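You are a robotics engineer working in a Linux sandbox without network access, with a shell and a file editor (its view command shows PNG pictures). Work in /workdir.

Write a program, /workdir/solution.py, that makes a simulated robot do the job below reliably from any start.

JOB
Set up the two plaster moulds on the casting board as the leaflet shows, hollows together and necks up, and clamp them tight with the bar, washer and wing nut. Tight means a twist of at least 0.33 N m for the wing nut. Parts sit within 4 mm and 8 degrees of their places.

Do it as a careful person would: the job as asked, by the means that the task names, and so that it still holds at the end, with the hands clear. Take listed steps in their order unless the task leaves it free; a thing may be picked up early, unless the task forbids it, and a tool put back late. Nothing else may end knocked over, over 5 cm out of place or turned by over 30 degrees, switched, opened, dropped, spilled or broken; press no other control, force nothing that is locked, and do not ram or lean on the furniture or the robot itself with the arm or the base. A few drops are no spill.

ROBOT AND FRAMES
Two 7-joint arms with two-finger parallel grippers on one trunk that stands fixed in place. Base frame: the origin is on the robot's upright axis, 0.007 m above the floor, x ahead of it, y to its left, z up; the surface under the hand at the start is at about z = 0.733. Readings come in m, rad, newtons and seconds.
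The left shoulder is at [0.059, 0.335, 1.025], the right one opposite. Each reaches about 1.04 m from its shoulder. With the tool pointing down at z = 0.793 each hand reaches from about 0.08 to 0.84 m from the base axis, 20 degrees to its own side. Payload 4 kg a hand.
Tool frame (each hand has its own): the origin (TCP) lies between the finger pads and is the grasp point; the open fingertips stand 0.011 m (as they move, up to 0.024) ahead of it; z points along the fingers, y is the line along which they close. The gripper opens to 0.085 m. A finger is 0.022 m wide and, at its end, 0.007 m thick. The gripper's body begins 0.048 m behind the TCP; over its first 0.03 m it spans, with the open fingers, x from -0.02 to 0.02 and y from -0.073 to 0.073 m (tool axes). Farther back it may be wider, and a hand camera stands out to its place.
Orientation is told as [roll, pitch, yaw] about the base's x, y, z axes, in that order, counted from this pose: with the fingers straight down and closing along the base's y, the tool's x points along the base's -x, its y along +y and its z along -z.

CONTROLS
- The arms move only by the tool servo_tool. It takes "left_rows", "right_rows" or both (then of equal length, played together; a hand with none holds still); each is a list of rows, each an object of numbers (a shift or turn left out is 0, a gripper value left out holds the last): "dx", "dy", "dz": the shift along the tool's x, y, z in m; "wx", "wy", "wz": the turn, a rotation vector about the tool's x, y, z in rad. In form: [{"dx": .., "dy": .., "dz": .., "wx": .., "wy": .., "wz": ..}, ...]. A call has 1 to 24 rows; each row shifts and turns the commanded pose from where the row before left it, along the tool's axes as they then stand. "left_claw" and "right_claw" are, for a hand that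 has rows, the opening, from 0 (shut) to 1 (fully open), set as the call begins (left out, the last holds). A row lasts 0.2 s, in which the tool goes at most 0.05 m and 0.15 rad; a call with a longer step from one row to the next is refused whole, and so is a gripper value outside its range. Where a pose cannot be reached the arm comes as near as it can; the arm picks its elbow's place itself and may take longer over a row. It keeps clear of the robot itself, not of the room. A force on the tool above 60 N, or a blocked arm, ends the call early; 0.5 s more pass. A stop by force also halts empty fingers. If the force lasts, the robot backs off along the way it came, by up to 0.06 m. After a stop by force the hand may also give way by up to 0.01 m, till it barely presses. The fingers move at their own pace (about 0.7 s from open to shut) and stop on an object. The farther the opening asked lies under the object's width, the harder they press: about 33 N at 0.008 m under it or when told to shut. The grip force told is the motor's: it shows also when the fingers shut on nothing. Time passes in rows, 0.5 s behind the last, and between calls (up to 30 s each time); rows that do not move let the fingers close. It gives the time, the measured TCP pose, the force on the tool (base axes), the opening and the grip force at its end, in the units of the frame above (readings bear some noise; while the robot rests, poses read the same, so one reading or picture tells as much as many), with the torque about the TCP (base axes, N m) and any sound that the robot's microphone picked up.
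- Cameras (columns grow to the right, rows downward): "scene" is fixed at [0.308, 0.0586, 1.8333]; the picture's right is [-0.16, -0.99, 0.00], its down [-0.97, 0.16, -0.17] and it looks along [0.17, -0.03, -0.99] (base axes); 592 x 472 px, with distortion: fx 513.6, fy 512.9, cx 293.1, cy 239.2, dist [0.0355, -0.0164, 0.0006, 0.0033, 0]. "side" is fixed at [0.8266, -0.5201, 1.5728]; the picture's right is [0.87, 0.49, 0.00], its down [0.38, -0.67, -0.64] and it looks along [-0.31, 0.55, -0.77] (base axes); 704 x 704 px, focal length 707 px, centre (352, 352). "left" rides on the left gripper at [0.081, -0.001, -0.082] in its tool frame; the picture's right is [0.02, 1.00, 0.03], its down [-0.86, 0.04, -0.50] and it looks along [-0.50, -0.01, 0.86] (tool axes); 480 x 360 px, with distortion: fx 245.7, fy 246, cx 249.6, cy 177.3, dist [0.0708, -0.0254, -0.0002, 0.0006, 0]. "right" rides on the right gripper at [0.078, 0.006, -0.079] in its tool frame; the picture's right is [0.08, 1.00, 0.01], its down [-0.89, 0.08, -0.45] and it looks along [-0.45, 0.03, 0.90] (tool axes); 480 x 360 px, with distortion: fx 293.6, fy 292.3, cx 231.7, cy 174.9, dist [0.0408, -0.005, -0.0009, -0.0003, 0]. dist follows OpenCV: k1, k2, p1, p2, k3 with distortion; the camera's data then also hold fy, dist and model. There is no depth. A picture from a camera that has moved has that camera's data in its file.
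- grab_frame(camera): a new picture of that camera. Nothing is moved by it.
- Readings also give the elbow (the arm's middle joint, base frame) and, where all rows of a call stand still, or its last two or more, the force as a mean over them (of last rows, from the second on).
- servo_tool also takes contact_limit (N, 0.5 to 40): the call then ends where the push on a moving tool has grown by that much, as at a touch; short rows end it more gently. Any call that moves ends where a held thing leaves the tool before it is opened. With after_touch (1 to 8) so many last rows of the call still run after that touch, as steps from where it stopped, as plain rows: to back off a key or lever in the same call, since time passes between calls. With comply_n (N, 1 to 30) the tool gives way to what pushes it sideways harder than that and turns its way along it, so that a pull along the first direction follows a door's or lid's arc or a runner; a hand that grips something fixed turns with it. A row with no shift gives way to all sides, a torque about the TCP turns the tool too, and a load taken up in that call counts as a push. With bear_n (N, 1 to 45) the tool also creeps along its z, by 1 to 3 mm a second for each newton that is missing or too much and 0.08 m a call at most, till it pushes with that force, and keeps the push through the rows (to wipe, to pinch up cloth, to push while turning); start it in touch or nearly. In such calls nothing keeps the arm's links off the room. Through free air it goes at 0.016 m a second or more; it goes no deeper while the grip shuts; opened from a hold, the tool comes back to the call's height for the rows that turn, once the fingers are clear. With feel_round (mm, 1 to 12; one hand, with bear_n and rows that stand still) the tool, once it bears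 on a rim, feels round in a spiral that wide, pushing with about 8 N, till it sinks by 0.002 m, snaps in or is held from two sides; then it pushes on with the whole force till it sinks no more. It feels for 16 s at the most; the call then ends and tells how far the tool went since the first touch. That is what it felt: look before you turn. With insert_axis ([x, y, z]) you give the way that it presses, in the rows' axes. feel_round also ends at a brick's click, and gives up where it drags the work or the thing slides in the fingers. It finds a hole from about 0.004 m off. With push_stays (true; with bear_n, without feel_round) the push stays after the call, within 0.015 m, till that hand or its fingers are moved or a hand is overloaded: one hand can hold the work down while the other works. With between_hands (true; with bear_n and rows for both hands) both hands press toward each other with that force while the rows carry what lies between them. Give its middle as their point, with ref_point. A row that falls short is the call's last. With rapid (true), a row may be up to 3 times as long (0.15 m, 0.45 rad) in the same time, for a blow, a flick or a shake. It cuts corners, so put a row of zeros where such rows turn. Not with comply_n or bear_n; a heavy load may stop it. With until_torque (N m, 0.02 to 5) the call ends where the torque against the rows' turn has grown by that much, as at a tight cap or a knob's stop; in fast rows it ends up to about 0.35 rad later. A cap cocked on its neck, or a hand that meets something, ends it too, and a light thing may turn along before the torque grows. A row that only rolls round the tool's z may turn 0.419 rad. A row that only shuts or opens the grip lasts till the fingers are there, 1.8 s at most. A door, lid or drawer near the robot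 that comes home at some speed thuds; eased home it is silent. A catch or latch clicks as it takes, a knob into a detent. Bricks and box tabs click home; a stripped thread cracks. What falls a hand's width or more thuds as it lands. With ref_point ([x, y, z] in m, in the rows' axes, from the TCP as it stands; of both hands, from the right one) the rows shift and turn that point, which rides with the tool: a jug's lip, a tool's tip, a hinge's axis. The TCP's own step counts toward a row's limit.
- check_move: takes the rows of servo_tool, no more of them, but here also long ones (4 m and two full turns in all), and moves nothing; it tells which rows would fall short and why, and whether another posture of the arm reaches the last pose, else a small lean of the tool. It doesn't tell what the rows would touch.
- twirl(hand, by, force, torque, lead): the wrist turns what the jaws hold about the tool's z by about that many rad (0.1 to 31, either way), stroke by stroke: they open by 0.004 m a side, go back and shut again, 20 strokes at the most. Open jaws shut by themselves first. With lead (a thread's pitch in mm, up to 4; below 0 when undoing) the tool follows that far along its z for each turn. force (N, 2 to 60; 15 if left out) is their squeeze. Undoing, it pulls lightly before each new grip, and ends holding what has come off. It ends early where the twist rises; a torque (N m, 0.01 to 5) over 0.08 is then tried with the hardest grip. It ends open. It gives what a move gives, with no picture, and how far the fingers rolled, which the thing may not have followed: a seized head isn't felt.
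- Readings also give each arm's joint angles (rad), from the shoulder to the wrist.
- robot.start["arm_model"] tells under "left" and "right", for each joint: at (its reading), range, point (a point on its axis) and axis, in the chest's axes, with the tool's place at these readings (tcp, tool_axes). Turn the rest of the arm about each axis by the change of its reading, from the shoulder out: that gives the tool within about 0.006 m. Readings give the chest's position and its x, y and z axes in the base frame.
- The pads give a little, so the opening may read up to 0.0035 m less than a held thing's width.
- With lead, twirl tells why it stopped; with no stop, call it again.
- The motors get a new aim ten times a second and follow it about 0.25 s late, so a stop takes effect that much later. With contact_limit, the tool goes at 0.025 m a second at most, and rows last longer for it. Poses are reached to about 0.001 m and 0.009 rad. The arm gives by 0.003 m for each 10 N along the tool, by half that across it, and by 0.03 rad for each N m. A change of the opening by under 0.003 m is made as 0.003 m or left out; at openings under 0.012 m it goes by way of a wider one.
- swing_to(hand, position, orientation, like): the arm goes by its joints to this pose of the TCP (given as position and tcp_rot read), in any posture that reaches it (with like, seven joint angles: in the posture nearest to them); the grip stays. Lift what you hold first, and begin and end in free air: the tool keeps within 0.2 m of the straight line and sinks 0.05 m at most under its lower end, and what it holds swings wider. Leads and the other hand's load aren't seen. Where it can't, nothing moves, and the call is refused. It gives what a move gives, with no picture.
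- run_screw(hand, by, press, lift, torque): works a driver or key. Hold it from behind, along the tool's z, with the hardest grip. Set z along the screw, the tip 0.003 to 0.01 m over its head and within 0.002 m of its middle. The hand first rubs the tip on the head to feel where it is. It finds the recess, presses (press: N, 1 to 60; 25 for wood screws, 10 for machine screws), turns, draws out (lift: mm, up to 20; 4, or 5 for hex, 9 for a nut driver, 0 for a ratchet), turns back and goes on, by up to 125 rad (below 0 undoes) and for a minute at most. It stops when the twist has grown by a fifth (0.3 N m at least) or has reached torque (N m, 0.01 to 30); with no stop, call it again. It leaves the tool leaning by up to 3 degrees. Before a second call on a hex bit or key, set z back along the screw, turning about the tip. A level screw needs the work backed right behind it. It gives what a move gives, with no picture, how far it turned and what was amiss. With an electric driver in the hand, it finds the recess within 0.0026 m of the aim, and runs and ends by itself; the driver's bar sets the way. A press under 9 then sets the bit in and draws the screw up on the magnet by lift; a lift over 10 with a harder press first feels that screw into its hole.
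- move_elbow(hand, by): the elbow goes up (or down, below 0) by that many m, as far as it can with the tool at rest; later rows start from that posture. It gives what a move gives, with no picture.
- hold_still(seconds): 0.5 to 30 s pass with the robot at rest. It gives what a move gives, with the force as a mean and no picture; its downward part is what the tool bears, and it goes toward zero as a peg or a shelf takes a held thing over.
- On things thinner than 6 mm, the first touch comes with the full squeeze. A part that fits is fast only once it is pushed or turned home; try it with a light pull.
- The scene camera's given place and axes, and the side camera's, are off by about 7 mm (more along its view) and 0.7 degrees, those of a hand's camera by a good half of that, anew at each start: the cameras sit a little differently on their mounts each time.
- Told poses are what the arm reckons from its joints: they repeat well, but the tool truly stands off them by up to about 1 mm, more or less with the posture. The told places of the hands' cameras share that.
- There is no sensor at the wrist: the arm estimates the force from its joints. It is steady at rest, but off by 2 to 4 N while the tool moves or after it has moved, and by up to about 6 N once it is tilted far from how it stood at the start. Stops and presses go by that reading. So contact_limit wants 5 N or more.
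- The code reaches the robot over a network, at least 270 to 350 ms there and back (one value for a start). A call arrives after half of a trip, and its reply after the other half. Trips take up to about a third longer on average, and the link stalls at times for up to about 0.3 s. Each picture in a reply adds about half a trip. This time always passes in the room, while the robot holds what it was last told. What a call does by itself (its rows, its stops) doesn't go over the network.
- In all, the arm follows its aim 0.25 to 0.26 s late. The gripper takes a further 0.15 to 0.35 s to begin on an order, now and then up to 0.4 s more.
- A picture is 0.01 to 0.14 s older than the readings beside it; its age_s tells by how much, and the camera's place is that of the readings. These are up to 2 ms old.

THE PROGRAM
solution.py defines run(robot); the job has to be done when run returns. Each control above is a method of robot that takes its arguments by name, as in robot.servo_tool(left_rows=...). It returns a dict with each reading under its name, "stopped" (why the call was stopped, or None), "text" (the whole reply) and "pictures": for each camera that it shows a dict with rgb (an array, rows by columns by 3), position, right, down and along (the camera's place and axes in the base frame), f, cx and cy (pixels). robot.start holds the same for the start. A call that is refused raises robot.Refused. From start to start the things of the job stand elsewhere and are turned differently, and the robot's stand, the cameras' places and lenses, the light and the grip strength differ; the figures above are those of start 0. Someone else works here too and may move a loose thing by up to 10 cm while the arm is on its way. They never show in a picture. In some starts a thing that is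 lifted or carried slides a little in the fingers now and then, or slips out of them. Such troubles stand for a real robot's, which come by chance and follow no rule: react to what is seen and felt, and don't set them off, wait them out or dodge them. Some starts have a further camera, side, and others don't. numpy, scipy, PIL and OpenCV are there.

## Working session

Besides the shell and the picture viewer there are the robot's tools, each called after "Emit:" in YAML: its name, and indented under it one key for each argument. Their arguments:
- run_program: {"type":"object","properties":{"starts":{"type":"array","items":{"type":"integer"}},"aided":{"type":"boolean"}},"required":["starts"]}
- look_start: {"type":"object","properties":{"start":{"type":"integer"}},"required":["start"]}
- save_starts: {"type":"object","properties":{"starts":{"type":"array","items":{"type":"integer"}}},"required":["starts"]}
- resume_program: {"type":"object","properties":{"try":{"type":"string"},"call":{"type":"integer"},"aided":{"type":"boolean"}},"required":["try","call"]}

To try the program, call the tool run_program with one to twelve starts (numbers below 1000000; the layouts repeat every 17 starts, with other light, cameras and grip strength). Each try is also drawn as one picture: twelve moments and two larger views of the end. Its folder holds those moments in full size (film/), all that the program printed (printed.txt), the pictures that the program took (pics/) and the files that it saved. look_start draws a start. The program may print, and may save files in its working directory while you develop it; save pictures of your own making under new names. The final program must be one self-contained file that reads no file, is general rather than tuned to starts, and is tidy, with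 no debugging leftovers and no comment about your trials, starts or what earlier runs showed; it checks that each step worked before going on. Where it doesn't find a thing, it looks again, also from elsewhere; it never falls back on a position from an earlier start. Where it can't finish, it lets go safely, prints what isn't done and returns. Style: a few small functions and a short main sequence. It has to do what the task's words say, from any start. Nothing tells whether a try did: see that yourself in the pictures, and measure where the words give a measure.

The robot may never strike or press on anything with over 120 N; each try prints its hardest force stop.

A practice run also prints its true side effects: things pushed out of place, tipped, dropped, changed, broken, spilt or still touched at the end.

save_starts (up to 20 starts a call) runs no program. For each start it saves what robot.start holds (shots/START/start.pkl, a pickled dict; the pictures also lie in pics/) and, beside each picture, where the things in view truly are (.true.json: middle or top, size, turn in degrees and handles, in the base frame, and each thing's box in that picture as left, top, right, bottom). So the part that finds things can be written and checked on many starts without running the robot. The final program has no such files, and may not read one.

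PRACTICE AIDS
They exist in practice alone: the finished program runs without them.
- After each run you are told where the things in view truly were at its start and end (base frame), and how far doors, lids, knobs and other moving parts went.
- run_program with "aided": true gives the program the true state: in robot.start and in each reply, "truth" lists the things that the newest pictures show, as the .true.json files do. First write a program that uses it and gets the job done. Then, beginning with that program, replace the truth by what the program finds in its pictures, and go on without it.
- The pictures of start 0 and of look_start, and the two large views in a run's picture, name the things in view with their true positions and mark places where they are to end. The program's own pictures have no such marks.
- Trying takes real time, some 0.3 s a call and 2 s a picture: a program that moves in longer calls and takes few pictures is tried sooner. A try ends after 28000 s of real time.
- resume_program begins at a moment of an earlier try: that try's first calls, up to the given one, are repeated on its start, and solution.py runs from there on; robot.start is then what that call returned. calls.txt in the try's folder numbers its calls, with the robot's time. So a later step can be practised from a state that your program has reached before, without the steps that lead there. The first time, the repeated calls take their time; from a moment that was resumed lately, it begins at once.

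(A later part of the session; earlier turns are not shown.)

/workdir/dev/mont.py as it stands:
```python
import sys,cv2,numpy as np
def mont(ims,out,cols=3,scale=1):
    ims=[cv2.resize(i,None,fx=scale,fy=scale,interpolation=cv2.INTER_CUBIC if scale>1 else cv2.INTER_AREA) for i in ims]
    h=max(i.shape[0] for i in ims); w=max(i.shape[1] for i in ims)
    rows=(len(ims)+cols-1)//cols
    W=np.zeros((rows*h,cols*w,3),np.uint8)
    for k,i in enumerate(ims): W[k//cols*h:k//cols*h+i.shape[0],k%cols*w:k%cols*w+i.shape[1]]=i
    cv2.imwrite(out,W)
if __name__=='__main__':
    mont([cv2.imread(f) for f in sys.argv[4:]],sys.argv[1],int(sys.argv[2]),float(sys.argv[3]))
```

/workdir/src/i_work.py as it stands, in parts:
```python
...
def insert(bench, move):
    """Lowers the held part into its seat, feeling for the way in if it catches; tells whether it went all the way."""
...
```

View /workdir/runs/032_start173/film.png

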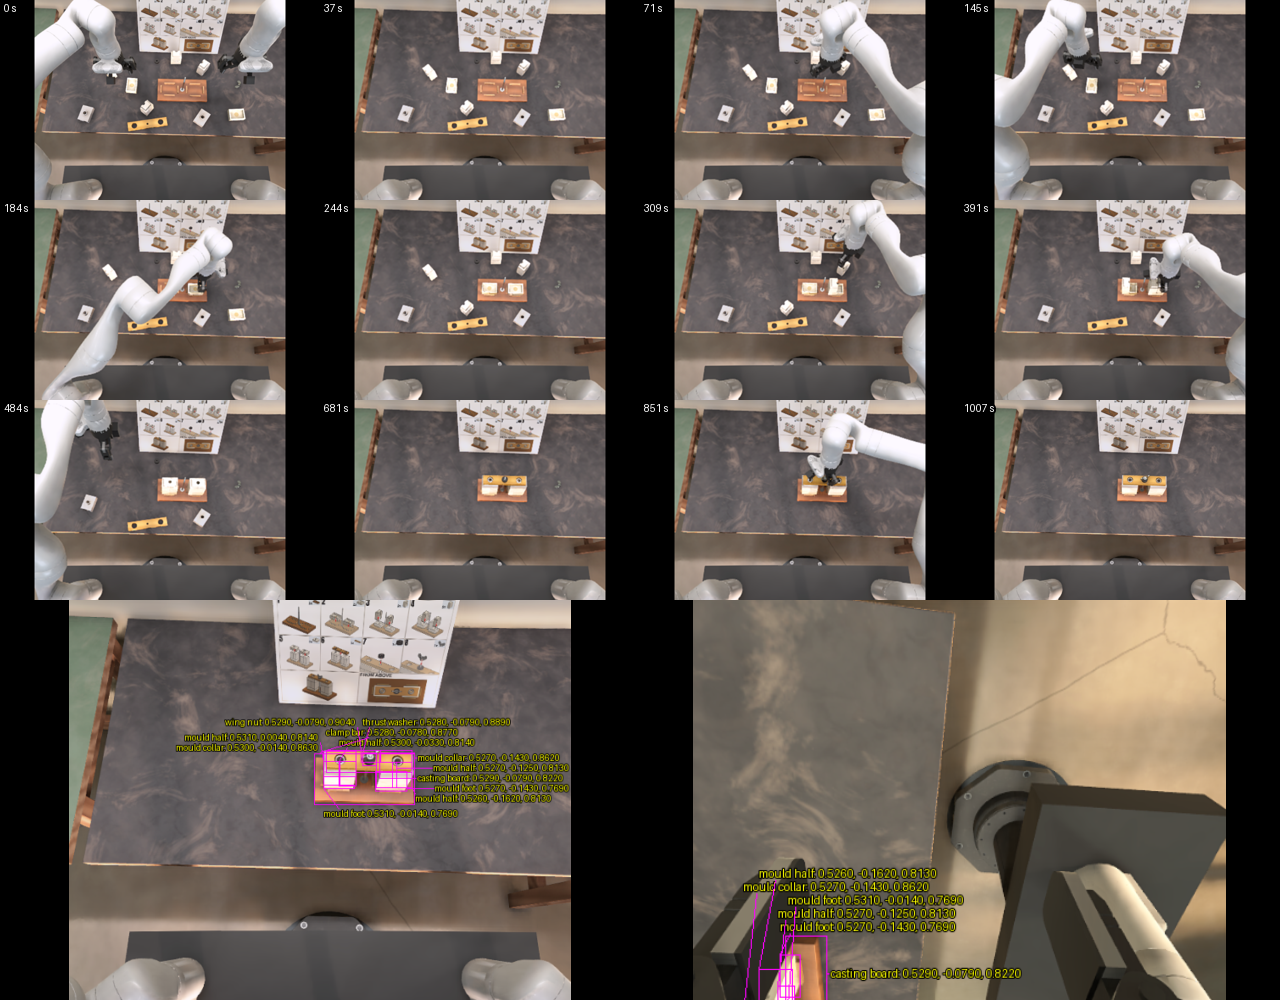

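```bash
cd /workdir && ls runs/032_start173/pics | tail -12; python3 -c "
import cv2
print(cv2.imread('runs/032_start173/film.png').shape, cv2.imread('runs/032_start173/film/11_1007s.png').shape)"; for s in $(seq 173 184); do echo "=== $s"; awk 'NF>4' runs/032_start$s/calls.txt | cut -d' ' -f4- | sort | uniq -c | sort -rn | head -8; done; cmp solution.py runs/032_start173/solution.py && echo same
```

```text
345_left.json
345_left.png
347_left.json
347_left.png
354_left.json
354_left.png
357_left.json
357_left.png
362_left.json
362_left.png
453_right.json
453_right.png
(1000, 1280, 3) (400, 640, 3)
=== 173
=== 174
=== 175
=== 176
=== 177
=== 178
=== 179
=== 180
=== 181
=== 182
=== 183
=== 184
same
```

```bash
cd /workdir && grep -n "^def \|^class " solution.py | tail -70; sed -n '/^def run/,$p' solution.py; ls runs/032_start173/pics/*.png | wc -l; ls runs/032_start173/pics/*.png | xargs -n1 basename | tr '\n' ' '
```

```text
403:def match_edges(view, shape, pose, others, reach):
418:def fit(sightings, place, spread, reaches=(8, 5, 3, 2, 2), start=None):
456:def stuff_map(view, stuff):
470:def direction_maps(tone):
479:def tile_layers(view, stuff, centre, cell, half, others):
495:def tile_marks(eye, shape, pose, centre, cell):
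512:def clearest(views, shape, pose, others):
518:def tile_scores(views, shape, poses, centre, cell, cells, others):
535:def middle_of(shape, pose):
541:def looks_like(views, stuff, points):
551:def likely_spots(views, shape, height, others, most):
571:def search(views, shape, rest, spot, others=()):
584:def twin(shape, pose, like):
590:def apart(shape, pose, other):
596:def likeness(views, shape, pose, others=()):
601:def settle(views, shape, pose, others=(), rise=0.5 * MM, lean=1e-4, reaches=(5, 3, 2, 2)):
617:def found_again(views, thing, others):
623:def resting(shape, rest, height):
628:def overlaps(thing, others, margin=0.0):
638:def guesses(views, shape, rest, spots, others, **options):
644:def ranked(things):
648:def seen_twice(views, thing, others):
653:def find_things(views, wanted, table, others):
670:def spots_on(support, shape):
677:def find_propped(views, shape, table, supports, others):
696:def find_leaflet(views, table):
715:def find_board(views, shape, heights, rise):
723:def calibrate(views, arms, board, pose):
744:def track(views, group, others):
761:def held_pose(view, shape, grasp):
782:class Stuck(Exception):
786:class Dropped(Exception):
790:class Arm:
920:class Relief:
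951:def hand_points(width, gap, margin):
964:def grasps_of(shape):
977:def presses_on(thing):
985:def effort(arm, tools, widths, table):
998:class Move:
1010:def cheapest(moves):
1014:def best_move(arms, relief, thing, goals, onward=lambda goal: 0.0, holds=None):
1045:def free_places(relief, area, shape, rests):
1063:class Seat:
1089:class Bench:
1256:def leaflet_steps(board, scale):
1277:def take_stock(bench):
1306:def direct_move(bench, relief, thing, seats):
1312:def side_move(bench, thing, seats):
1329:def clearing_move(bench, thing, part):
1336:def dragging_move(bench, thing):
1345:def next_move(bench, seats):
1356:def pick(bench, move):
1385:def drag(bench, move):
1401:def lower(arm, tool):
1406:def look_holding(move):
1415:def height_over(move, place):
1419:def let_go(bench, move):
1425:def set_down(bench, move, place):
1438:def put_back(bench, move):
1447:def approach(bench, move):
1467:def insert(bench, move):
1484:def deliver(bench, move):
1499:def carry(bench, move):
1516:def assemble(bench):
1539:def roll_left(tool, end):
1543:def stroke(arm, hub, end):
1560:def screw_down(bench, arm, nut):
1580:def tighten(bench):
1600:def withdraw(bench, arm):
1609:def run(robot):
def run(robot):
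    bench = Bench(robot)
    try:
        take_stock(bench)
        assemble(bench)
        tighten(bench)
        print("Done: both moulds are set up and clamped tight.")
    except (Stuck, Dropped, robot.Refused) as reason:
        left = [seat.shape.name for step in bench.steps for seat in step if not seat.part]
        print(f"Not done, as {reason}. Still to do: {', '.join([*left, 'tightening'] if bench.steps else ['all'])}.")
    finally:
        for arm in sorted(bench.arms, key=lambda arm: -arm.holding):
            withdraw(bench, arm)
101
000_left.png 000_right.png 000_scene.png 000_side.png 006_left.png 008_left.png 011_left.png 013_left.png 017_right.png 020_right.png 022_right.png 025_right.png 028_right.png 031_right.png 034_right.png 039_left.png 042_left.png 045_left.png 048_left.png 050_left.png 053_left.png 060_left.png 064_left.png 069_left.png 076_right.png 078_right.png 080_right.png 087_right.png 091_right.png 096_right.png 102_left.png 104_left.png 107_left.png 114_left.png 117_left.png 123_left.png 127_right.png 130_right.png 132_right.png 139_right.png 142_right.png 147_right.png 151_right.png 153_right.png 155_right.png 162_right.png 165_right.png 171_right.png 174_right.png 176_right.png 179_right.png 185_right.png 189_right.png 194_right.png 198_left.png 201_left.png 203_left.png 208_left.png 210_left.png 213_left.png 215_left.png 219_right.png 221_right.png 223_right.png 225_right.png 228_right.png 230_right.png 232_right.png 238_right.png 241_right.png 247_right.png 251_left.png 253_left.png 255_left.png 262_left.png 265_left.png 270_left.png 273_left.png 275_left.png 278_left.png 284_left.png 287_left.png 292_left.png 295_left.png 297_left.png 300_left.png 308_left.png 311_left.png 316_left.png 320_right.png 322_right.png 324_right.png 332_right.png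 338_right.png 343_left.png 345_left.png 347_left.png 354_left.png 357_left.png 362_left.png 453_right.png 
```

```bash
cd /workdir && cat runs/032_start173/pics/453_right.json; tail -60 runs/032_start173/calls.txt | tr '\n' ';'
```

```text
{"position": [0.532, 0.0042, 1.0527], "right": [0.9998, 0.0125, 0.0124], "down": [0.0049, -0.8734, 0.487], "along": [0.0168, -0.4869, -0.8733], "f": 308.5, "cx": 231.4, "cy": 186.1, "fy": 309.4, "dist": [0.0607, -0.0349, -0.0, -0.0007, 0], "model": "radial", "age_s": 0.114}351 863.8 s servo_tool;352 867.5 s servo_tool;353 868.5 s servo_tool;354 870.3 s servo_tool;355 875.9 s servo_tool;356 878.4 s servo_tool;357 879.4 s servo_tool;358 883.2 s servo_tool;359 884.3 s servo_tool;360 886.4 s servo_tool;361 892.0 s servo_tool;362 894.2 s servo_tool;363 895.2 s servo_tool;364 898.9 s servo_tool;365 899.9 s servo_tool;366 901.9 s servo_tool;367 908.0 s servo_tool;368 910.2 s servo_tool;369 911.2 s servo_tool;370 915.0 s servo_tool;371 916.7 s servo_tool;372 918.5 s servo_tool;373 924.2 s servo_tool;374 926.4 s servo_tool;375 927.6 s servo_tool;376 931.2 s servo_tool;377 932.2 s servo_tool;378 934.3 s servo_tool;379 939.9 s servo_tool;380 941.9 s servo_tool;381 943.1 s servo_tool;382 946.6 s servo_tool;383 947.7 s servo_tool;384 950.1 s servo_tool;385 955.7 s servo_tool;386 958.1 s servo_tool;387 959.3 s servo_tool;388 963.0 s servo_tool;389 964.0 s servo_tool;390 965.8 s servo_tool;391 972.6 s servo_tool;392 974.9 s servo_tool;393 976.0 s servo_tool;394 979.7 s servo_tool;395 980.7 s servo_tool;396 982.7 s servo_tool;397 983.9 s servo_tool;398 985.5 s servo_tool;399 987.1 s servo_tool;400 988.9 s servo_tool;401 990.5 s servo_tool;402 992.2 s servo_tool;403 994.9 s servo_tool;404 995.9 s servo_tool;405 997.1 s servo_tool;406 997.4 s grab_frame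;407 999.3 s servo_tool;408 1000.6 s swing_to;409 1002.0 s servo_tool;410 1006.5 s swing_to;
```

```bash
cd /workdir && sed -n '780,920p' solution.py
```

```text
class Stuck(Exception):
    """The job can't go on."""


class Dropped(Exception):
    """What the fingers should hold isn't between them."""


class Arm:
    def __init__(self, robot, name):
        self.robot, self.name = robot, name
        self.side = 1 if name == "left" else -1
        self.shoulder = np.add(robot.start["chest position"], robot.start["arm_model"][name]["point"][1])
        self.correction = np.eye(4)     # how its camera sits against the told place
        self.holding = 0.0              # the width of what it holds
        self.tried = []                 # the tool poses of its grasps since a part was last seated
        self.read(robot.start)

    def read(self, reply):
        """Takes in a reply's readings; the commanded pose is taken to be the measured one."""
        self.pose = shift(*reply[self.name + "_position"])
        self.pose[:3, :3] = Rotation.from_euler("xyz", reply[self.name + "_tcp_rot"]).as_matrix() @ DOWN[:3, :3]
        self.aim = self.pose.copy()
        self.opening = reply[self.name + "_opening"]
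        self.joints = reply[self.name + "_joint angles"]
        self.twist = reply[self.name + "_ft_torque"][2]
        self.reply = reply
        if self.opening < self.holding - 8 * MM:
            self.holding = 0.0
            raise Dropped("a part has left the fingers")

    def call(self, control, **arguments):
        self.read(getattr(self.robot, control)(hand=self.name, **arguments))

    def posture(self, poses):
        """The joint angles, with the elbow up, for a tool pose or an array of them."""
        wrist = poses[..., :3, 3] - HAND * poses[..., :3, 2] - self.shoulder
        span, way = np.minimum(norm(wrist), UPPER_ARM + FOREARM - 1e-6)[..., None], unit(wrist)
        along = np.minimum((UPPER_ARM ** 2 - FOREARM ** 2 + span ** 2) / (2 * span), UPPER_ARM)
        upper = along * way + np.sqrt(UPPER_ARM ** 2 - along ** 2) * unit(UP - way * way[..., 2:])
        fore, upper, elbow_axis = unit(span * way - upper), unit(upper), unit(np.cross(UP, way))
        wrist_axis = np.cross(fore, poses[..., :3, 2])
        x, y, z = (dot(fore, poses[..., :3, k]) for k in range(3))
        swivel = -self.side * np.arctan2(way[..., 1], way[..., 0])
        lift = np.arctan2(dot(upper, np.cross(elbow_axis, UP)), upper[..., 2])
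        twist = self.side * np.arctan2(dot(np.cross(elbow_axis, wrist_axis), fore), dot(elbow_axis, wrist_axis))
        elbow, bend = np.arccos(np.clip([dot(upper, fore), z], -1, 1))
        return np.array([swivel, lift, 0 * lift, elbow, twist, bend, -self.side * np.arctan2(y, x)])

    def strain(self, poses):
        """A cost for how near tool poses bring the joints to their limits; infinite out of reach."""
        swivel, _, _, elbow, twist, bend, roll = np.abs(self.posture(poses))
        cost = np.maximum(0.75 - elbow, 0) + np.maximum(elbow - 2.3, 0) + 2 * np.maximum(roll - 2.75, 0)
        within = (swivel < 2) & (elbow > 0.48) & (elbow < 2.45) & (twist < 2.6) & (bend > 0.25) & (bend < 1.9)
        return np.where(within, cost, np.inf)

    def leaned(self, pose):
        """The pose, tilted about the TCP as little as brings it within reach."""
        axis = unit(np.cross(UP, pose[:3, 3] - self.shoulder)) @ pose[:3, :3]
        tilted = (pose @ turn(*(axis * angle)) for angle in sorted(np.linspace(-0.7, 0.7, 57), key=abs))
        return next((other for other in tilted if self.strain(other) < np.inf), pose)

    def swing(self, goal):
        """Goes to the goal by the joints, ending with the elbow up; failing that, by way of other poses."""
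        def arrives(pose):
            angles = Rotation.from_matrix((pose @ DOWN)[:3, :3]).as_euler("xyz")
            with contextlib.suppress(self.robot.Refused):
                self.call("swing_to", position=pose[:3, 3].tolist(), orientation=angles.tolist(),
                          like=np.clip(self.posture(pose), -2.9, 2.9).tolist())
                return True

        yaw = bearing(2 * self.shoulder - goal[:3, 3] - self.pose[:3, 3])
        upright = level(*self.shoulder[:2], max(goal[2, 3], self.pose[2, 3]), yaw) @ shift(-0.45) @ DOWN
        nearer = shift(*(self.shoulder - goal[:3, 3])[:2] / 10) @ goal
        for detour in (shift(z=0.04) @ upright, shift(z=0.08) @ upright, nearer):
            if arrives(goal):
                return
            arrives(detour)
        self.move(goal)

    def move(self, goal, step=0.03, swing=0.12, opening=None, **options):
        """Moves in a straight line; tells whether it got there without a stop."""
        way, spin = goal[:3, 3] - self.aim[:3, 3], rotvec(inv(self.aim) @ goal)
        count = int(max(norm(way) / step, norm(spin) / swing)) + 1
        poses = [shift(*(way * t)) @ self.aim @ turn(*(spin * t)) for t in np.linspace(0, 1, count + 1)]
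        steps = [inv(a) @ b for a, b in zip(poses, poses[1:])]
        if not self.play([[*step[:3, 3], *rotvec(step)] for step in steps], opening, **options):
            return False
        miss = inv(self.pose) @ goal
        arrived = norm(miss[:3, 3]) < 3 * MM and norm(rotvec(miss)) < 0.03
        if arrived:
            self.aim = self.pose @ nudge(0.5 * np.concatenate([miss[:3, 3], rotvec(miss)]))
        return arrived

    def play(self, steps, opening=None, **options):
        """Plays rows of shifts and turns in the tool's axes; tells whether they ran without a stop."""
        rows = [dict(zip(("dx", "dy", "dz", "wx", "wy", "wz"), map(float, step))) for step in steps]
        if opening is not None:
            options[self.name + "_claw"] = float(np.clip(opening / WIDE_OPEN, 0, 1))
        for first in range(0, len(rows), 24):
            self.read(self.robot.servo_tool(**{self.name + "_rows": rows[first:first + 24]}, **options))
            if self.reply["stopped"]:
                return False
        return True

    def roll(self, angle, rows, **options):
        return self.play([[0, 0, 0, 0, 0, angle / rows]] * rows, **options)

    def creep(self, goal, step=0.02, force=7):
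        """Moves slowly, and stops at a touch."""
        return self.move(goal, step, contact_limit=force)

    def feel_table(self, width):
        """Touches the table with the open fingertips, and rises so far that they will shut just clear of it."""
        self.creep(shift(z=-0.015) @ self.aim, step=1.2 * MM, force=6)
        growth = (tip_ahead(width) - tip_ahead(self.opening)) * -self.pose[2, 2]
        self.move(shift(z=growth + 0.5 * MM) @ self.pose)

    def feel_way(self):
        """Bears down, and feels round till what it holds sinks."""
        self.play([np.zeros(6)], bear_n=10, feel_round=3, insert_axis=(-self.pose[2, :3]).tolist())

    def grip(self, width):
        """Shuts on a thing of that width; tells whether it is there."""
        self.play([np.zeros(6)], width - 0.012)
        self.holding = width if abs(self.opening + MM - width) < 3.5 * MM else 0.0
        return self.holding > 0

    def release(self, opening):
        self.holding = 0.0
        self.play([np.zeros(6)], opening)

    def look(self):
        return View(self.robot.grab_frame(camera=self.name)["pictures"][self.name], self)


# ---------------------------------------------------------------- choosing grasps

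class Relief:
```

```bash
cd /workdir && sed -n '1060,1621p' solution.py
```

```text
# ---------------------------------------------------------------- what stands where

@dataclasses.dataclass(eq=False)
class Seat:
    """Where a part belongs: a pose on the first of a group of things that move as one."""
    shape: Shape
    group: list
    offset: np.ndarray
    mouth: float            # how far above the seat the part meets what guides it
    joins: list             # the group that the part belongs to once it is seated
    part: Thing = None

    def pose(self):
        return self.group[0].pose @ self.offset

    def goals(self):
        """The poses in which the part may sit."""
        count = 16 if self.shape.size[0] < 0.03 else round(2 * np.pi / self.shape.period)
        return [(0.0, self.pose() @ turn(z=2 * np.pi * k / count)) for k in range(count)]

    def fill(self, pose):
        self.part = Thing(self.shape, twin(self.shape, pose, self.pose()))
        self.joins.append(self.part)

    def vacate(self):
        self.joins.remove(self.part)
        self.part = None


class Bench:
    """The arms, and what is known of the things on the table."""

    def __init__(self, robot):
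        self.arms = [Arm(robot, "left"), Arm(robot, "right")]
        self.table, self.steps, self.area = ROUGH_TABLE, [], None
        self.board = self.leaflet = None
        self.loose = []     # parts still to be fetched
        self.views = []     # pictures since anything was last moved

    def assembly(self):
        return [thing for thing in (self.board, *(seat.part for step in self.steps for seat in step)) if thing]

    def things(self, but=None):
        return [thing for thing in (*self.assembly(), self.leaflet, *self.loose) if thing and thing is not but]

    def relief(self, but=None):
        return Relief(self.things(but), self.table)

    def next_seats(self):
        """The open seats of the first step that isn't done."""
        return next(filter(None, ([seat for seat in step if not seat.part] for step in self.steps)), [])

    def missing(self):
        shapes = [seat.shape for step in self.steps for seat in step if not seat.part]
        for thing in self.loose:
            shapes.remove(thing.shape)
        return shapes

    def travel(self, arm, tool, load=None):
        """Rises, and swings to a pose over the tool pose, with the hand and its load above all on the way."""
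        for other in self.arms:
            if other is not arm and other.pose[1, 3] * other.side < 0.57:
                self.park(other)
        self.cross(arm, tool, load)

    def cross(self, arm, tool, load=None):
        ends = [complex(*(pose[:2, 3] - arm.shoulder[:2])) for pose in (arm.pose, tool)]
        arc = np.geomspace(*ends, 30)[:, None] + np.outer([0.04, 0.08, 0.12], np.exp(1j * np.arange(19) / 3)).ravel()
        below = self.relief().at(np.stack([arc.real, arc.imag], -1) + arm.shoulder[:2]).max()
        points = hand_points(WIDE_OPEN / 2, 0, 5 * MM)
        if load:
            points = np.concatenate([points, apply(inv(load.grasp), load.thing.shape.edges[:, 0])])
        sag = 0.03 if max(arm.pose[2, 2], tool[2, 2]) < -0.9 else 0.06
        clear = max(below, self.table + (self.board.shape.size[2] if self.leaflet else 0.26)) + sag
        start, end = (shift(z=max(clear - apply(pose, points)[:, 2].min(), 0)) @ pose for pose in (arm.pose, tool))
        if start[2, 3] > arm.pose[2, 3] + 0.06:
            arm.move(shift(z=0.03) @ arm.aim, step=0.015)
        if start[2, 3] > arm.pose[2, 3] + 5 * MM:
            arm.move(arm.leaned(start))
        arm.swing(arm.leaned(end))

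    def park(self, arm):
        self.cross(arm, level(0.3, 0.58 * arm.side, self.table + 0.31, -arm.side * np.pi / 2) @ DOWN)

    def look_from(self, arm, tool):
        self.travel(arm, tool)
        if arm.opening < WIDE_OPEN - MM:
            arm.release(WIDE_OPEN)
        self.views.append(arm.look())
        return self.views[-1]

    def survey(self, scatter=0.0):
        """Takes pictures of the whole table; with scatter, from other places than before."""
        for arm in self.arms:
            for x, y in ((0.38, 0.52), (0.4, 0.15), (0.58, 0.22), (0.6, 0.52)):
                spot = [x, y * arm.side, self.table + 0.315, -arm.side * np.pi / 2]
                spot += scatter * RANDOM.uniform(-1, 1, 4) * [0.06, 0.1, 0, 1.2]
                self.look_from(arm, level(*spot) @ DOWN)

    def look_round(self, scatter=0.0):
        """Takes pictures of the board from three sides with each hand."""
        for arm, (spin, tilt) in itertools.product(self.arms[::-1], ((1.1, 0.2), (np.pi, 0.0), (5.2, 0.2))):
            yaw = bearing(self.board.middle() - arm.shoulder) + spin * arm.side + scatter * RANDOM.uniform(-0.3, 0.3)
            self.look_from(arm, level(*(self.board.pose[:3, 3] + 0.24 * UP), yaw) @ turn(y=tilt) @ DOWN)
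        return self.views[-6:]

    def forget_moved(self):
        for thing in list(self.loose):
            others = self.things(but=thing)
            views = [view for view in self.views if view.shows(thing.shape, thing.pose, others) > 0.9]
            if views and found_again(views, thing, others).score < AGAIN * LIKELY[thing.shape.stuff]:
                self.loose.remove(thing)

    def find_missing(self):
        found = find_things(self.views, self.missing(), self.table, self.things())
        self.loose += found

    def seek(self):
        """Looks for the parts whose places aren't known, from more and more places."""
        for attempt, look in enumerate((self.survey, self.look_round, self.survey, self.survey)):
            if self.missing():
                look(scatter=min(0.2 + 0.4 * attempt, 1))
                self.forget_moved()
                self.find_missing()
            for shape in self.missing() if attempt else ():
                self.loose += find_propped(self.views, shape, self.table, self.assembly(), self.things())
        if self.missing():
            raise Stuck(f"a {self.missing()[0].name} is nowhere to be seen")

    def sits(self, views, part, spin=0.01):
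        """Whether the views show a part within 4 mm and 8 degrees of where it is meant to be."""
        def place(x):
            return [part.pose @ shift(z=part.shape.size[2]) @ nudge(x) @ shift(z=-part.shape.size[2])] * len(views)

        sightings = [(view, part.shape, self.things(but=part)) for view in views]
        x, share = fit(sightings, place, [2 * MM, 2 * MM, 0.3 * MM, 0.005, 0.005, spin if part.shape.period else 1e-4])
        return share > PLAIN and norm(x[:3]) < 4 * MM and norm(x[3:]) < max(np.radians(8), 2 * spin)

    def relocate_board(self):
        """Looks all over the table for the board with what stands on it."""
        self.survey()
        pose, laden = self.board.pose, copy.copy(self.board.shape)
        boxes = np.concatenate([apply(inv(pose) @ t.pose, corners(t.shape.boxes)) for t in self.assembly()])
        laden.boxes = np.stack([boxes.min(1), boxes.max(1)], 1)
        found = find_board(self.views, laden, [self.table], rise=0.5 * MM)
        if not found:
            raise Stuck("the casting board is nowhere to be seen")
        for thing in self.assembly():
            thing.pose = twin(self.board.shape, found.pose, pose) @ inv(pose) @ thing.pose

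    def check_board(self):
        """Looks anew where the board stands; returns the views of it."""
        views = self.look_round()
        if track(views, self.assembly(), self.things()) < PLAIN:
            self.views = views
            self.relocate_board()
            views = self.look_round()
            track(views, self.assembly(), self.things())
        return views

    def inspect(self):
        """After a mishap, looks whether the latest parts are still in their seats."""
        views = self.check_board()
        for seat in [seat for step in self.steps for seat in step if seat.part][:-5:-1]:
            if not self.sits(views, seat.part):
                seat.vacate()

    def refit(self, view, thing, thorough):
        """The best reading of a loose thing from a new view; if thorough, also of how it lies."""
        shape, others = thing.shape, self.things(but=thing)
        best = found_again([view], thing, others)
        best.credit *= 1.1
        rests = [thing.pose] if best.score < CERTAIN else []
        if thorough and view.shows(shape, thing.pose, others) > 0.9:
            rests += [resting(shape, rest, self.table) for rest in shape.rests]
        rivals = [rival for rest in rests for rival in guesses([view], shape, rest, [thing.middle()], others)]
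        return ranked([best, *(rival for rival in rivals if rival.score > AGAIN * LIKELY[shape.stuff])])[0]

    def review(self, view, wanted):
        """Refits the things near the wanted one; forgets those that have gone."""
        self.views.append(view)
        for thing in list(self.loose):
            shape, near = thing.shape, norm(thing.middle() - wanted.middle()) < 0.22
            if near and view.shows(shape, thing.pose, self.things(but=thing)) > (0.5 if thing is wanted else 0.9):
                best = self.refit(view, thing, thorough=thing is wanted)
                if best.score < AGAIN * LIKELY[shape.stuff]:
                    self.loose.remove(thing)
                    self.views = [view]
                elif thing is wanted or apart(shape, thing.pose, best.pose) > 5 * MM and best.score > CERTAIN:
                    thing.pose = twin(shape, best.pose, thing.pose)

    def board_gone(self, view):
        shape, pose, others = self.board.shape, self.board.pose, self.things(but=self.board)
        return view.shows(shape, pose, others) > 0.4 and settle([view], shape, pose, others).share < FOUND


def leaflet_steps(board, scale):
    """The seats of all parts, step by step as the leaflet shows them."""
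    foot, half, collar, bar, washer, nut = shapes = [
        foot_shape(), half_shape(), collar_shape(), bar_shape(), washer_shape(), nut_shape()]
    for shape in shapes:
        shape.rescale(scale)

    def seat(shape, group, x, z, mouth, yaw=0.0, joins=None):
        offset = level(x * scale * MM, 0, z * scale * MM, yaw)
        return Seat(shape, group, offset, mouth * scale * MM, group if joins is None else joins)

    base, moulds = [board], ([], [])
    return [[seat(foot, base, x, 20.3, 6.3, joins=mould) for x, mould in zip((-66, 66), moulds)],
            [seat(half, mould, 19.1, 15.8, 9.2) for mould in moulds],
            [seat(half, mould, -19.1, 15.8, 9.2, np.pi) for mould in moulds],
            [seat(collar, mould, 0, 91.9, 9.2) for mould in moulds],
            [seat(bar, base, 0, 137.6, 38.3, joins=[])],
            [seat(washer, base, 0, 151.9, 24, joins=[])],
            [seat(nut, base, 0, 167, 8.9, joins=[])]]


def take_stock(bench):
    """Finds the board and the leaflet, calibrates the cameras on the board, and then finds the parts."""
    for attempt in range(3):
        bench.views, bench.leaflet = [], None
        bench.survey(scatter=min(attempt, 1))
        board = bench.board = find_board(bench.views, board_shape(), ROUGH_TABLE + np.array([-0.012, 0.012]), 0.02)
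        bench.leaflet = board and find_leaflet(bench.views, board.pose[2, 3])
        if not bench.leaflet:
            continue
        bench.table = board.pose[2, 3]
        views = [view for view in bench.views if view.shows(board.shape, board.pose) > 0.6] + bench.look_round()
        board.pose, scale, share = calibrate(views, bench.arms, board.shape, board.pose)
        for view in bench.views:
            view.pose = view.told @ view.arm.correction
        board.shape.rescale(scale)
        if share > SURE["wood"] and not any(map(bench.board_gone, views)):
            bench.table, bench.steps = board.pose[2, 3], leaflet_steps(board, scale)
            bench.leaflet = find_leaflet(bench.views, bench.table) or bench.leaflet
            bench.find_missing()
            bench.seek()
            bench.area = np.concatenate([apply(t.pose, corners(t.shape.boxes)[0]) for t in bench.things()])
            return
        for arm in bench.arms:
            arm.correction = np.eye(4)
    raise Stuck("the casting board or the leaflet is nowhere to be seen")


# ---------------------------------------------------------------- carrying parts

def direct_move(bench, relief, thing, seats):
    """The cheapest move of a thing straight into one of the seats."""
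    moves = [(best_move(bench.arms, relief, thing, seat.goals()), seat) for seat in seats if thing.upright()]
    return cheapest(dataclasses.replace(move, seat=seat) for move, seat in moves if move and move.cost < 2)


def side_move(bench, thing, seats):
    """The cheapest move that stands a thing where it can go on into a seat, else lays it where it can be stood up."""
    shape, relief = thing.shape, bench.relief(but=thing)
    sides = [rest @ turn(z=k * shape.period) for rest in shape.rests[1:] for k in range(1 + (shape.period < 4))]
    stands, lies = (free_places(relief, bench.area, shape, rests) for rests in (shape.leans, sides))

    def seating(goal):
        move = direct_move(bench, relief, Thing(shape, level(*goal[:2, 3], bench.table, yaw_of(goal))), seats)
        return move.cost if move else 3.0

    def standing_up(goal):
        return 0.0 if best_move(bench.arms, relief, Thing(shape, goal), stands[:72]) else 3.0 - goal[2, 2]

    return (best_move(bench.arms, relief, thing, stands, seating)
            or not thing.upright() and best_move(bench.arms, relief, thing, lies, standing_up))


def clearing_move(bench, thing, part):
    """The cheapest move that takes a thing away from a part that it is in the way of."""
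    relief = bench.relief(but=thing)
    return best_move(bench.arms, relief, thing, free_places(relief, bench.area, thing.shape, [np.eye(4)]),
                     lambda goal: 20 * max(0.25 - norm(goal[:3, 3] - part.middle()), 0))


def dragging_move(bench, thing):
    """The cheapest move that slides a thing away from what stands round it."""
    relief, outline = bench.relief(but=thing), thing.outline()
    crowding = np.exp(-relief.room(np.concatenate([bench.area, outline])) / 0.03)
    goals = [(np.mean([20 * relief.at(outline + t * way, crowding) for t in (0.25, 0.5, 1)]), shift(*way) @ thing.pose)
             for way in circle(0.04, 0)]
    return best_move(bench.arms, relief, thing, sorted(goals, key=lambda goal: goal[0])[:8], holds=presses_on(thing))


def next_move(bench, seats):
    """A move into one of the seats, else one that brings a part nearer to that, else one that makes room."""
    parts = [thing for thing in bench.loose if thing.shape is seats[0].shape]
    distances = {thing: norm(thing.middle() - parts[0].middle()) for thing in bench.loose}
    neighbours = [thing for thing in sorted(distances, key=distances.get) if 0 < distances[thing] < 0.2]
    return (cheapest(direct_move(bench, bench.relief(but=part), part, seats) for part in parts)
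            or cheapest(side_move(bench, part, seats) for part in parts)
            or next(filter(None, (clearing_move(bench, thing, parts[0]) for thing in neighbours)), None)
            or dragging_move(bench, parts[0]))


def pick(bench, move):
    """Takes the thing, looking again on the way down; tells whether it is in the hand."""
    arm, thing, planned = move.arm, move.thing, move.thing.pose

    def still_there():
        bench.review(arm.look(), thing)
        if bench.board_gone(bench.views[-1]):
            return bench.inspect()
        return (not bench.missing() and apart(thing.shape, planned, thing.pose) < 8 * MM
                and bench.relief(but=thing).admits(thing.pose @ move.grasp, move.width, move.gap / 2, margin=-1.5 * MM))

    bench.travel(arm, planned @ move.grasp)
    if not still_there():
        return False
    hover = shift(z=max(0.06, bench.table + 0.12 - (planned @ move.grasp)[2, 3]))
    arm.move(arm.leaned(hover @ thing.pose @ move.grasp), opening=move.width + 2 * move.gap)
    if not (still_there() and lower(arm, thing.pose @ move.grasp) and still_there()):
        return False
    arm.creep(thing.pose @ move.grasp)
    if thing.shape.name == ("washer" if thing.upright() else "wing nut"):
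        arm.feel_table(move.width)
    if not arm.grip(move.width):
        arm.release(move.width + 2 * move.gap)
        return False
    bench.loose.remove(thing)
    bench.views = []
    return True


def drag(bench, move):
    """Presses the shut fingertips on the thing, slides it to its goal, and looks where it has come to."""
    arm, tool = move.arm, move.thing.pose @ move.grasp
    bench.travel(arm, tool)
    arm.move(arm.leaned(shift(z=0.08) @ tool), opening=0.0)
    if lower(arm, shift(z=0.01) @ tool):
        arm.creep(shift(z=-0.015) @ tool, step=2 * MM)
        arm.move(move.goal @ inv(move.thing.pose) @ arm.pose, step=2 * MM, bear_n=7)
    arm.move(shift(z=0.012) @ arm.pose)
    arm.release(0.02)       # frees what may have caught between the fingers before they rise
    bench.loose.remove(move.thing)
    bench.views = []
    bench.look_from(arm, arm.pose)
    bench.find_missing()


def lower(arm, tool):
    """Creeps to a pose, going on once after a stop, as the force reading may be off."""
    return arm.creep(tool) or arm.creep(tool, step=3 * MM)


def look_holding(move):
    """Takes a picture and refits the held thing's pose in the hand from it."""
    view = move.arm.look()
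    grasp = held_pose(view, move.thing.shape, move.grasp)
    move.grasp = move.grasp if grasp is None else grasp
    view.near.append((move.thing.shape.boxes + [[-2 * MM], [2 * MM]], view.tool @ inv(move.grasp)))
    return view


def height_over(move, place):
    return (move.arm.pose @ inv(move.grasp))[2, 3] - place[2, 3]


def let_go(bench, move):
    move.arm.release(move.width + 0.012)
    move.arm.move(move.arm.leaned(shift(z=0.06) @ move.arm.pose), step=0.015)
    bench.views = [move.arm.look()]


def set_down(bench, move, place):
    """Sets the held thing on the table, if it gets all the way down; tells whether it did."""
    bench.travel(move.arm, place @ move.grasp, move)
    look_holding(move)
    if lower(move.arm, shift(z=8 * MM) @ place @ move.grasp):
        move.arm.creep(place @ move.grasp, step=2 * MM)
    if height_over(move, place) > 0.012:
        return False
    let_go(bench, move)
    bench.find_missing()
    return True


def put_back(bench, move):
    """Sets the held thing down where it lay, or else at a free place."""
    relief, thing = bench.relief(), move.thing
    places = [place for _, place in free_places(relief, bench.area, thing.shape, [thing.pose])
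              if move.arm.strain(place @ move.grasp) < 1 and relief.admits(place @ move.grasp, move.width, 6 * MM)]
    if not any(set_down(bench, move, place) for place in [thing.pose, *places[:36:12]]):
        raise Stuck(f"the {thing.shape.name} can't be set down")


def approach(bench, move):
    """Brings the held part just over the mouth of its seat; tells whether the pictures showed the seat."""
    arm, seat = move.arm, move.seat
    spin, views = inv(seat.pose()) @ move.goal, []
    aside = 4 * MM if seat.shape.period > 4 else 0.0        # a half comes down clear of its mate
    bench.travel(arm, move.goal @ move.grasp @ shift(-0.03, 0.055), move)
    for _ in range(2):
        views.append(look_holding(move))
        share = track(views, seat.group, bench.things())
        if share < FOUND:
            return False
        move.goal = seat.pose() @ spin
        if arm.pose[2, 3] > (move.goal @ move.grasp)[2, 3] + seat.mouth + 0.015:
            tool = move.goal @ shift(aside, 0, seat.mouth + 8 * MM) @ move.grasp
            arm.move(arm.leaned(shift(z=arm.pose[2, 3] - tool[2, 3]) @ tool), step=0.02)
            lower(arm, tool)
    arm.creep(move.goal @ shift(aside / 4, 0, seat.mouth + 2 * MM) @ move.grasp)
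    return True


def insert(bench, move):
    """Lowers the held part into its seat, feeling for the way in if it catches; tells whether it went all the way."""
    def sinks(force):
        move.arm.creep(shift(z=-2.5 * MM) @ move.goal @ move.grasp, step=2 * MM, force=force)
        return height_over(move, move.goal) < 3.5 * MM

    for _ in range(3):
        if not approach(bench, move):
            break
        if sinks(7) or sinks(11):
            return True
        move.arm.feel_way()
        if height_over(move, move.goal) < 3.5 * MM:
            return True
    return False


def deliver(bench, move):
    """Brings the held thing to its goal. If it won't go there, it is put back, to be taken anew."""
    if not (insert(bench, move) if move.seat else set_down(bench, move, move.goal)):
        put_back(bench, move)
        bench.inspect()
        bench.forget_moved()
    elif move.seat:
        let_go(bench, move)
        move.seat.fill(move.goal)
        for arm in bench.arms:
            arm.tried = []
        if not bench.sits(bench.views, move.seat.part):
            bench.inspect()


def carry(bench, move):
    """Makes one move. A thing that falls over the board may have gone into its seat, or have upset the moulds."""
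    move.arm.tried.append(move.thing.pose @ move.grasp)
    try:
        if not move.width:
            drag(bench, move)
        elif pick(bench, move):
            deliver(bench, move)
    except Dropped:
        where = move.arm.pose @ inv(move.grasp)
        bench.look_from(move.arm, move.arm.pose)
        if move.seat and norm(where[:2, 3] - move.goal[:2, 3]) < 0.01:
            move.seat.fill(move.goal)
        if np.all(np.abs(inv(bench.board.pose) @ where)[:2, 3] < bench.board.shape.size[:2] / 2 + 0.02):
            bench.inspect()


def assemble(bench):
    """Fills the seats in the leaflet's order."""
    tries = collections.Counter()
    while seats := bench.next_seats():
        name = seats[0].shape.name
        tries[name] += 1
        if tries[name] > 20:
            raise Stuck(f"a {name} can't be brought into its place")
        bench.seek()
        if move := next_move(bench, seats):
            carry(bench, move)
        else:       # no hand can get at it as things seem to lie, so they are looked for anew
            bench.loose, bench.views = [], []
            tries[name] += 5


# ---------------------------------------------------------------- the wing nut

TIGHT = 0.6         # N m: the 0.33 asked for, and as much again as the arm's reckoning of the twist may be off
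BEARING = 24        # N: the push on the nut that keeps the board from turning along
WING_LAG = 0.48     # rad: how far the pads slip round the hub before their edges drive the wings


def roll_left(tool, end):
    return (yaw_of(inv(tool) @ end) + 0.5) % (2 * np.pi) - 0.5


def stroke(arm, hub, end):
    """Turns the nut on till the hand is at the end pose or the nut is tight; returns the twist that it took."""
    idle = arm.twist
    if not arm.grip(hub):
        raise Dropped("the fingers don't shut on the wing nut's hub")
    checked = not arm.roll(roll_left(arm.pose, end), 24, bear_n=BEARING, until_torque=0.5)
    for _ in range(45):
        if not checked and (roll_left(arm.pose, end) < 0.05 or arm.twist - idle > TIGHT + 0.1):
            break
        checked = not arm.roll(0.1, 4, bear_n=BEARING)
    loaded = arm.twist
    arm.release(0.06)
    twist = loaded - arm.twist
    arm.play([[0, 0, -0.02, 0, 0, 0]])      # the push has left the commanded pose deeper than the tool
    return twist


def screw_down(bench, arm, nut):
    """Turns the nut by its hub, with the wings between the fingers; tells whether it got tight."""
    hub = 0.95 * nut.shape.size[0]
    tool = nut.pose @ level(0, 0, tip_ahead(hub) - 1.5 * MM, np.pi / 2) @ DOWN
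    end = tool @ turn(z=np.pi / 2 - arm.side * arm.posture(tool)[6])
    angle = 1 + (roll_left(tool, end) - 1) % np.pi
    bench.travel(arm, end @ turn(z=-angle))
    for _ in range(24):
        arm.move(end @ turn(z=-angle), step=0.01, opening=0.06)
        twist = stroke(arm, hub, end)
        nut.pose = level(*nut.pose[:3, 3], yaw_of(arm.pose) + np.pi / 2)
        if twist > TIGHT:
            return True
        angle = roll_left(arm.pose, end)
        if angle < 1:
            angle += np.pi
            arm.roll(-np.pi, 8)
    return False


def tighten(bench):
    """Screws the nut tight, and looks whether it is down on the washer."""
    washer, nut = (step[0].part for step in bench.steps[-2:])
    for _ in range(3):
        arm = min(bench.arms, key=lambda arm: norm(nut.middle() - arm.shoulder))
        with contextlib.suppress(Dropped):
            if screw_down(bench, arm, nut):
                break
        arm.release(0.06)
        bench.check_board()
    else:
        raise Stuck("the wing nut doesn't get tight")
    arm.move(shift(z=0.04) @ arm.pose)
    views, height = [arm.look()], washer.pose[2, 3] + washer.shape.size[2]
    track(views, [bench.board], bench.things())
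    nut.pose = level(*bench.board.pose[:2, 3], height, yaw_of(nut.pose) + WING_LAG)
    if not bench.sits(views, nut, spin=0.3):
        raise Stuck("the wing nut is tight, but doesn't show down on the washer")


def withdraw(bench, arm):
    """Lowers whatever the hand still holds till it rests, lets go, and parks."""
    with contextlib.suppress(Dropped):
        if arm.holding:
            arm.creep(shift(z=bench.table - arm.pose[2, 3]) @ arm.pose)
    arm.release(arm.opening + 0.02)
    bench.park(arm)


def run(robot):
    bench = Bench(robot)
    try:
        take_stock(bench)
        assemble(bench)
        tighten(bench)
        print("Done: both moulds are set up and clamped tight.")
    except (Stuck, Dropped, robot.Refused) as reason:
        left = [seat.shape.name for step in bench.steps for seat in step if not seat.part]
        print(f"Not done, as {reason}. Still to do: {', '.join([*left, 'tightening'] if bench.steps else ['all'])}.")
    finally:
        for arm in sorted(bench.arms, key=lambda arm: -arm.holding):
            withdraw(bench, arm)
```

```bash
cd /workdir && cat > dev/visits.py <<'EOF'
import sys,glob,json,re,numpy as np,cv2
sys.path.insert(0,'dev')
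from mont import mont
def load(run):
    out=[]
    for f in sorted(glob.glob(run+'/pics/*.json'),key=lambda f:int(f.split('/')[-1].split('_')[0])):
        n,c=f.split('/')[-1][:-5].split('_')
        if int(n)==0: continue
        d=json.load(open(f)); out.append((int(n),c,np.array(d['position']),d,f[:-5]+'.png'))
    return out
def seq(run):
    calls=[l.split() for l in open(run+'/calls.txt')]
    return ''.join({'swing_to':'W','servo_tool':'s','grab_frame':'G'}.get(c[3],'?') for c in calls)
if __name__=='__main__':
    for run in sys.argv[1:]:
        s=seq(run)
        t=re.sub(r'WGsGs{1,2}Gs{3,7}WGss{1,2}GssssG','[PLACE]',s)
        print(run[-3:],re.sub(r's{20,}',lambda m:f'(s*{len(m.group())})',t))
EOF
python3 dev/visits.py runs/032_start1*
```

```text
173 WsWGWGWGWGWWGWGWGWGWGWGWGWWGWGWG[PLACE]ssW[PLACE]ssW[PLACE]sW[PLACE]s[PLACE]s[PLACE]sWWGsGsGssWsGWGWGWGWWsGWGWGWG[PLACE]sW[PLACE]s[PLACE]s[PLACE]WWGsGsGssssssWGssssGssW[PLACE]WW(s*83)GsWsW
174 sWsWGWGWGWGWWGWGWGWGWGWGWGWWGWGWG[PLACE]ssW[PLACE]ss[PLACE]s[PLACE]sW[PLACE]sW[PLACE]s[PLACE]sW[PLACE]s[PLACE]s[PLACE]WGWWGsGssWWGsGsGssssssWGssssGssWGsGsGssssssWWGssssGssWWGsGsGssWWsGWGWGWGWWsGWGWGWG[PLACE]W(s*77)GsWsW
175 sWssWGWGWGWGWWGWGWGWGWGWGWGWWGWGWG[PLACE]ssWGsGsGssssWGsssWsGWWGWGWGWWGWGWGWGWGWGWGWWGWGWGWGWGWGWGWWGWGWG[PLACE]ss[PLACE]s[PLACE]sW[PLACE]sW[PLACE]s[PLACE]sW[PLACE]sWWGsGsGssssWGssGssssssGWGsGsGssssssWGssGssssssGsWGsGsGssssssWWGssssGss[PLACE]W(s*95)GsWsW
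176 sWsWGWGWGWGWWGWGWGWGWGWGWGWWGWGWGW[PLACE]ss[PLACE]ssW[PLACE]sW[PLACE]s[PLACE]sW[PLACE]s[PLACE]sW[PLACE]s[PLACE]s[PLACE]WWGsGsGssssssWWGssssGssWWGsGsGssWWsGWGWGWGWWsGWGWGWG[PLACE]W(s*80)GsWsW
177 sWsWGWGWGWGWWGWGWGWGWGWGWGWWGWGWGW[PLACE]ssW[PLACE]ss[PLACE]s[PLACE]sW[PLACE]s[PLACE]sW[PLACE]s[PLACE]s[PLACE]s[PLACE]WWGsGsGssssssWWGssssGssW[PLACE]W(s*86)GsWsW
178 sWsWGWGWGWGWWGWGWGWGWGWGWGWWGWGWG[PLACE]ssW[PLACE]ssW[PLACE]s[PLACE]s[PLACE]s[PLACE]s[PLACE]sW[PLACE]sW[PLACE]s[PLACE]WWGsGsGssssssWGssssGssW[PLACE]W(s*82)GsWsW
179 sWsWGWGWGWGWWGWGWGWGWGWGWGWWGWGWGssWGWGWGWGWWGWGWGWGWGWGWGWWGWGWG[PLACE]ss[PLACE]ssW[PLACE]sW[PLACE]ssW[PLACE]ssW[PLACE]ssW[PLACE]sW[PLACE]s[PLACE]sW[PLACE]WWGsGsGssssssWGssssGssWGsGsGssssssWGssssGss[PLACE]WW(s*87)GsWsW
180 sWWGWGWGWGWWGWGWGWGWGWGWGWWGWGWGW[PLACE]ssW[PLACE]ss[PLACE]ss[PLACE]ssW[PLACE]ssW[PLACE]ss[PLACE]s[PLACE]s[PLACE]s[PLACE]WGsGsGssssssWGssssGssWWGsGsGssssssWGssssGssW[PLACE]W(s*87)GsWsW
181 WsWGWGWGWGWWGWGWGWGWGWGWGWWGWGWG[PLACE]ss[PLACE]ssWGsGsGssssWsGWGWGWGWGWWGWGWGWGW[PLACE]ss[PLACE]ss[PLACE]sW[PLACE]ssWGsGsGssssWWsGWWsGWGWGWGWWGWGWGWG[PLACE]s[PLACE]sW[PLACE]s[PLACE]WGsGsGssssssWGssssGssWGsGsGssssssWGssssGss[PLACE]WW(s*101)GsWsW
182 sWWGWGWGWGWWGWGWGWGWGWGWGWWGWGWGW[PLACE]ssW[PLACE]ssW[PLACE]ssW[PLACE]ssW[PLACE]ssW[PLACE]ss[PLACE]s[PLACE]s[PLACE]s[PLACE]sWGsGsGssssssWGssssGss[PLACE]W(s*95)GsWsW
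183 ssWsWGWGWGWGWWGWGWGWGWGWGWGWWGWGWGW[PLACE]ssW[PLACE]ss[PLACE]s[PLACE]s[PLACE]sW[PLACE]s[PLACE]sWWGsGsGssWsGWGWGWGWWsGWGWGWGW[PLACE]s[PLACE]s[PLACE]WGsGsGssssssWGssssGssWGsGsGssssssWGssssGss[PLACE]W(s*92)GsWsW
184 WWGWGWGWGWWGWGWGWGWGWGWGWWGWGWG[PLACE]ss[PLACE]ss[PLACE]ssW[PLACE]ssWGsGsGssssssWsGWWsGWGWGWGWWGWGWGWGW[PLACE]ssW[PLACE]sW[PLACE]sW[PLACE]sW[PLACE]sWWGsGsGssssssWWGssGssssGWGsGsGssssssWGssssGssWGsGsGssssssWGssssGssW[PLACE]W(s*84)GsWsW
```

```bash
cd /workdir && cat > dev/necks.py <<'EOF'
import sys,re,cv2,numpy as np
sys.path.insert(0,'dev')
from visits import load,seq
from mont import mont
ims=[];ends=[]
for run in sys.argv[1:]:
    s=seq(run); P=load(run)
    assert s.count('G')==len(P),(s.count('G'),len(P))
    ms=list(re.finditer(r'WGsGs{1,2}Gs{3,7}W{1,2}Gss{1,2}GssssG',s))
    for k in (4,5):
        i=s[:ms[k].end()].count('G')-1
        im=cv2.imread(P[i][4])[60:300,110:370].copy()
        cv2.putText(im,f'{run[-3:]}:{P[i][0]}',(3,14),0,0.5,(0,255,255),1); ims.append(im)
    im=cv2.imread(P[-1][4]); cv2.putText(im,f'{run[-3:]}',(3,14),0,0.5,(0,255,255),1); ends.append(im)
mont(ims,'/tmp/necks.png',6,1); mont(ends,'/tmp/ends.png',4,0.8)
EOF
python3 dev/necks.py runs/032_start1*
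```

```text
(no output)
```

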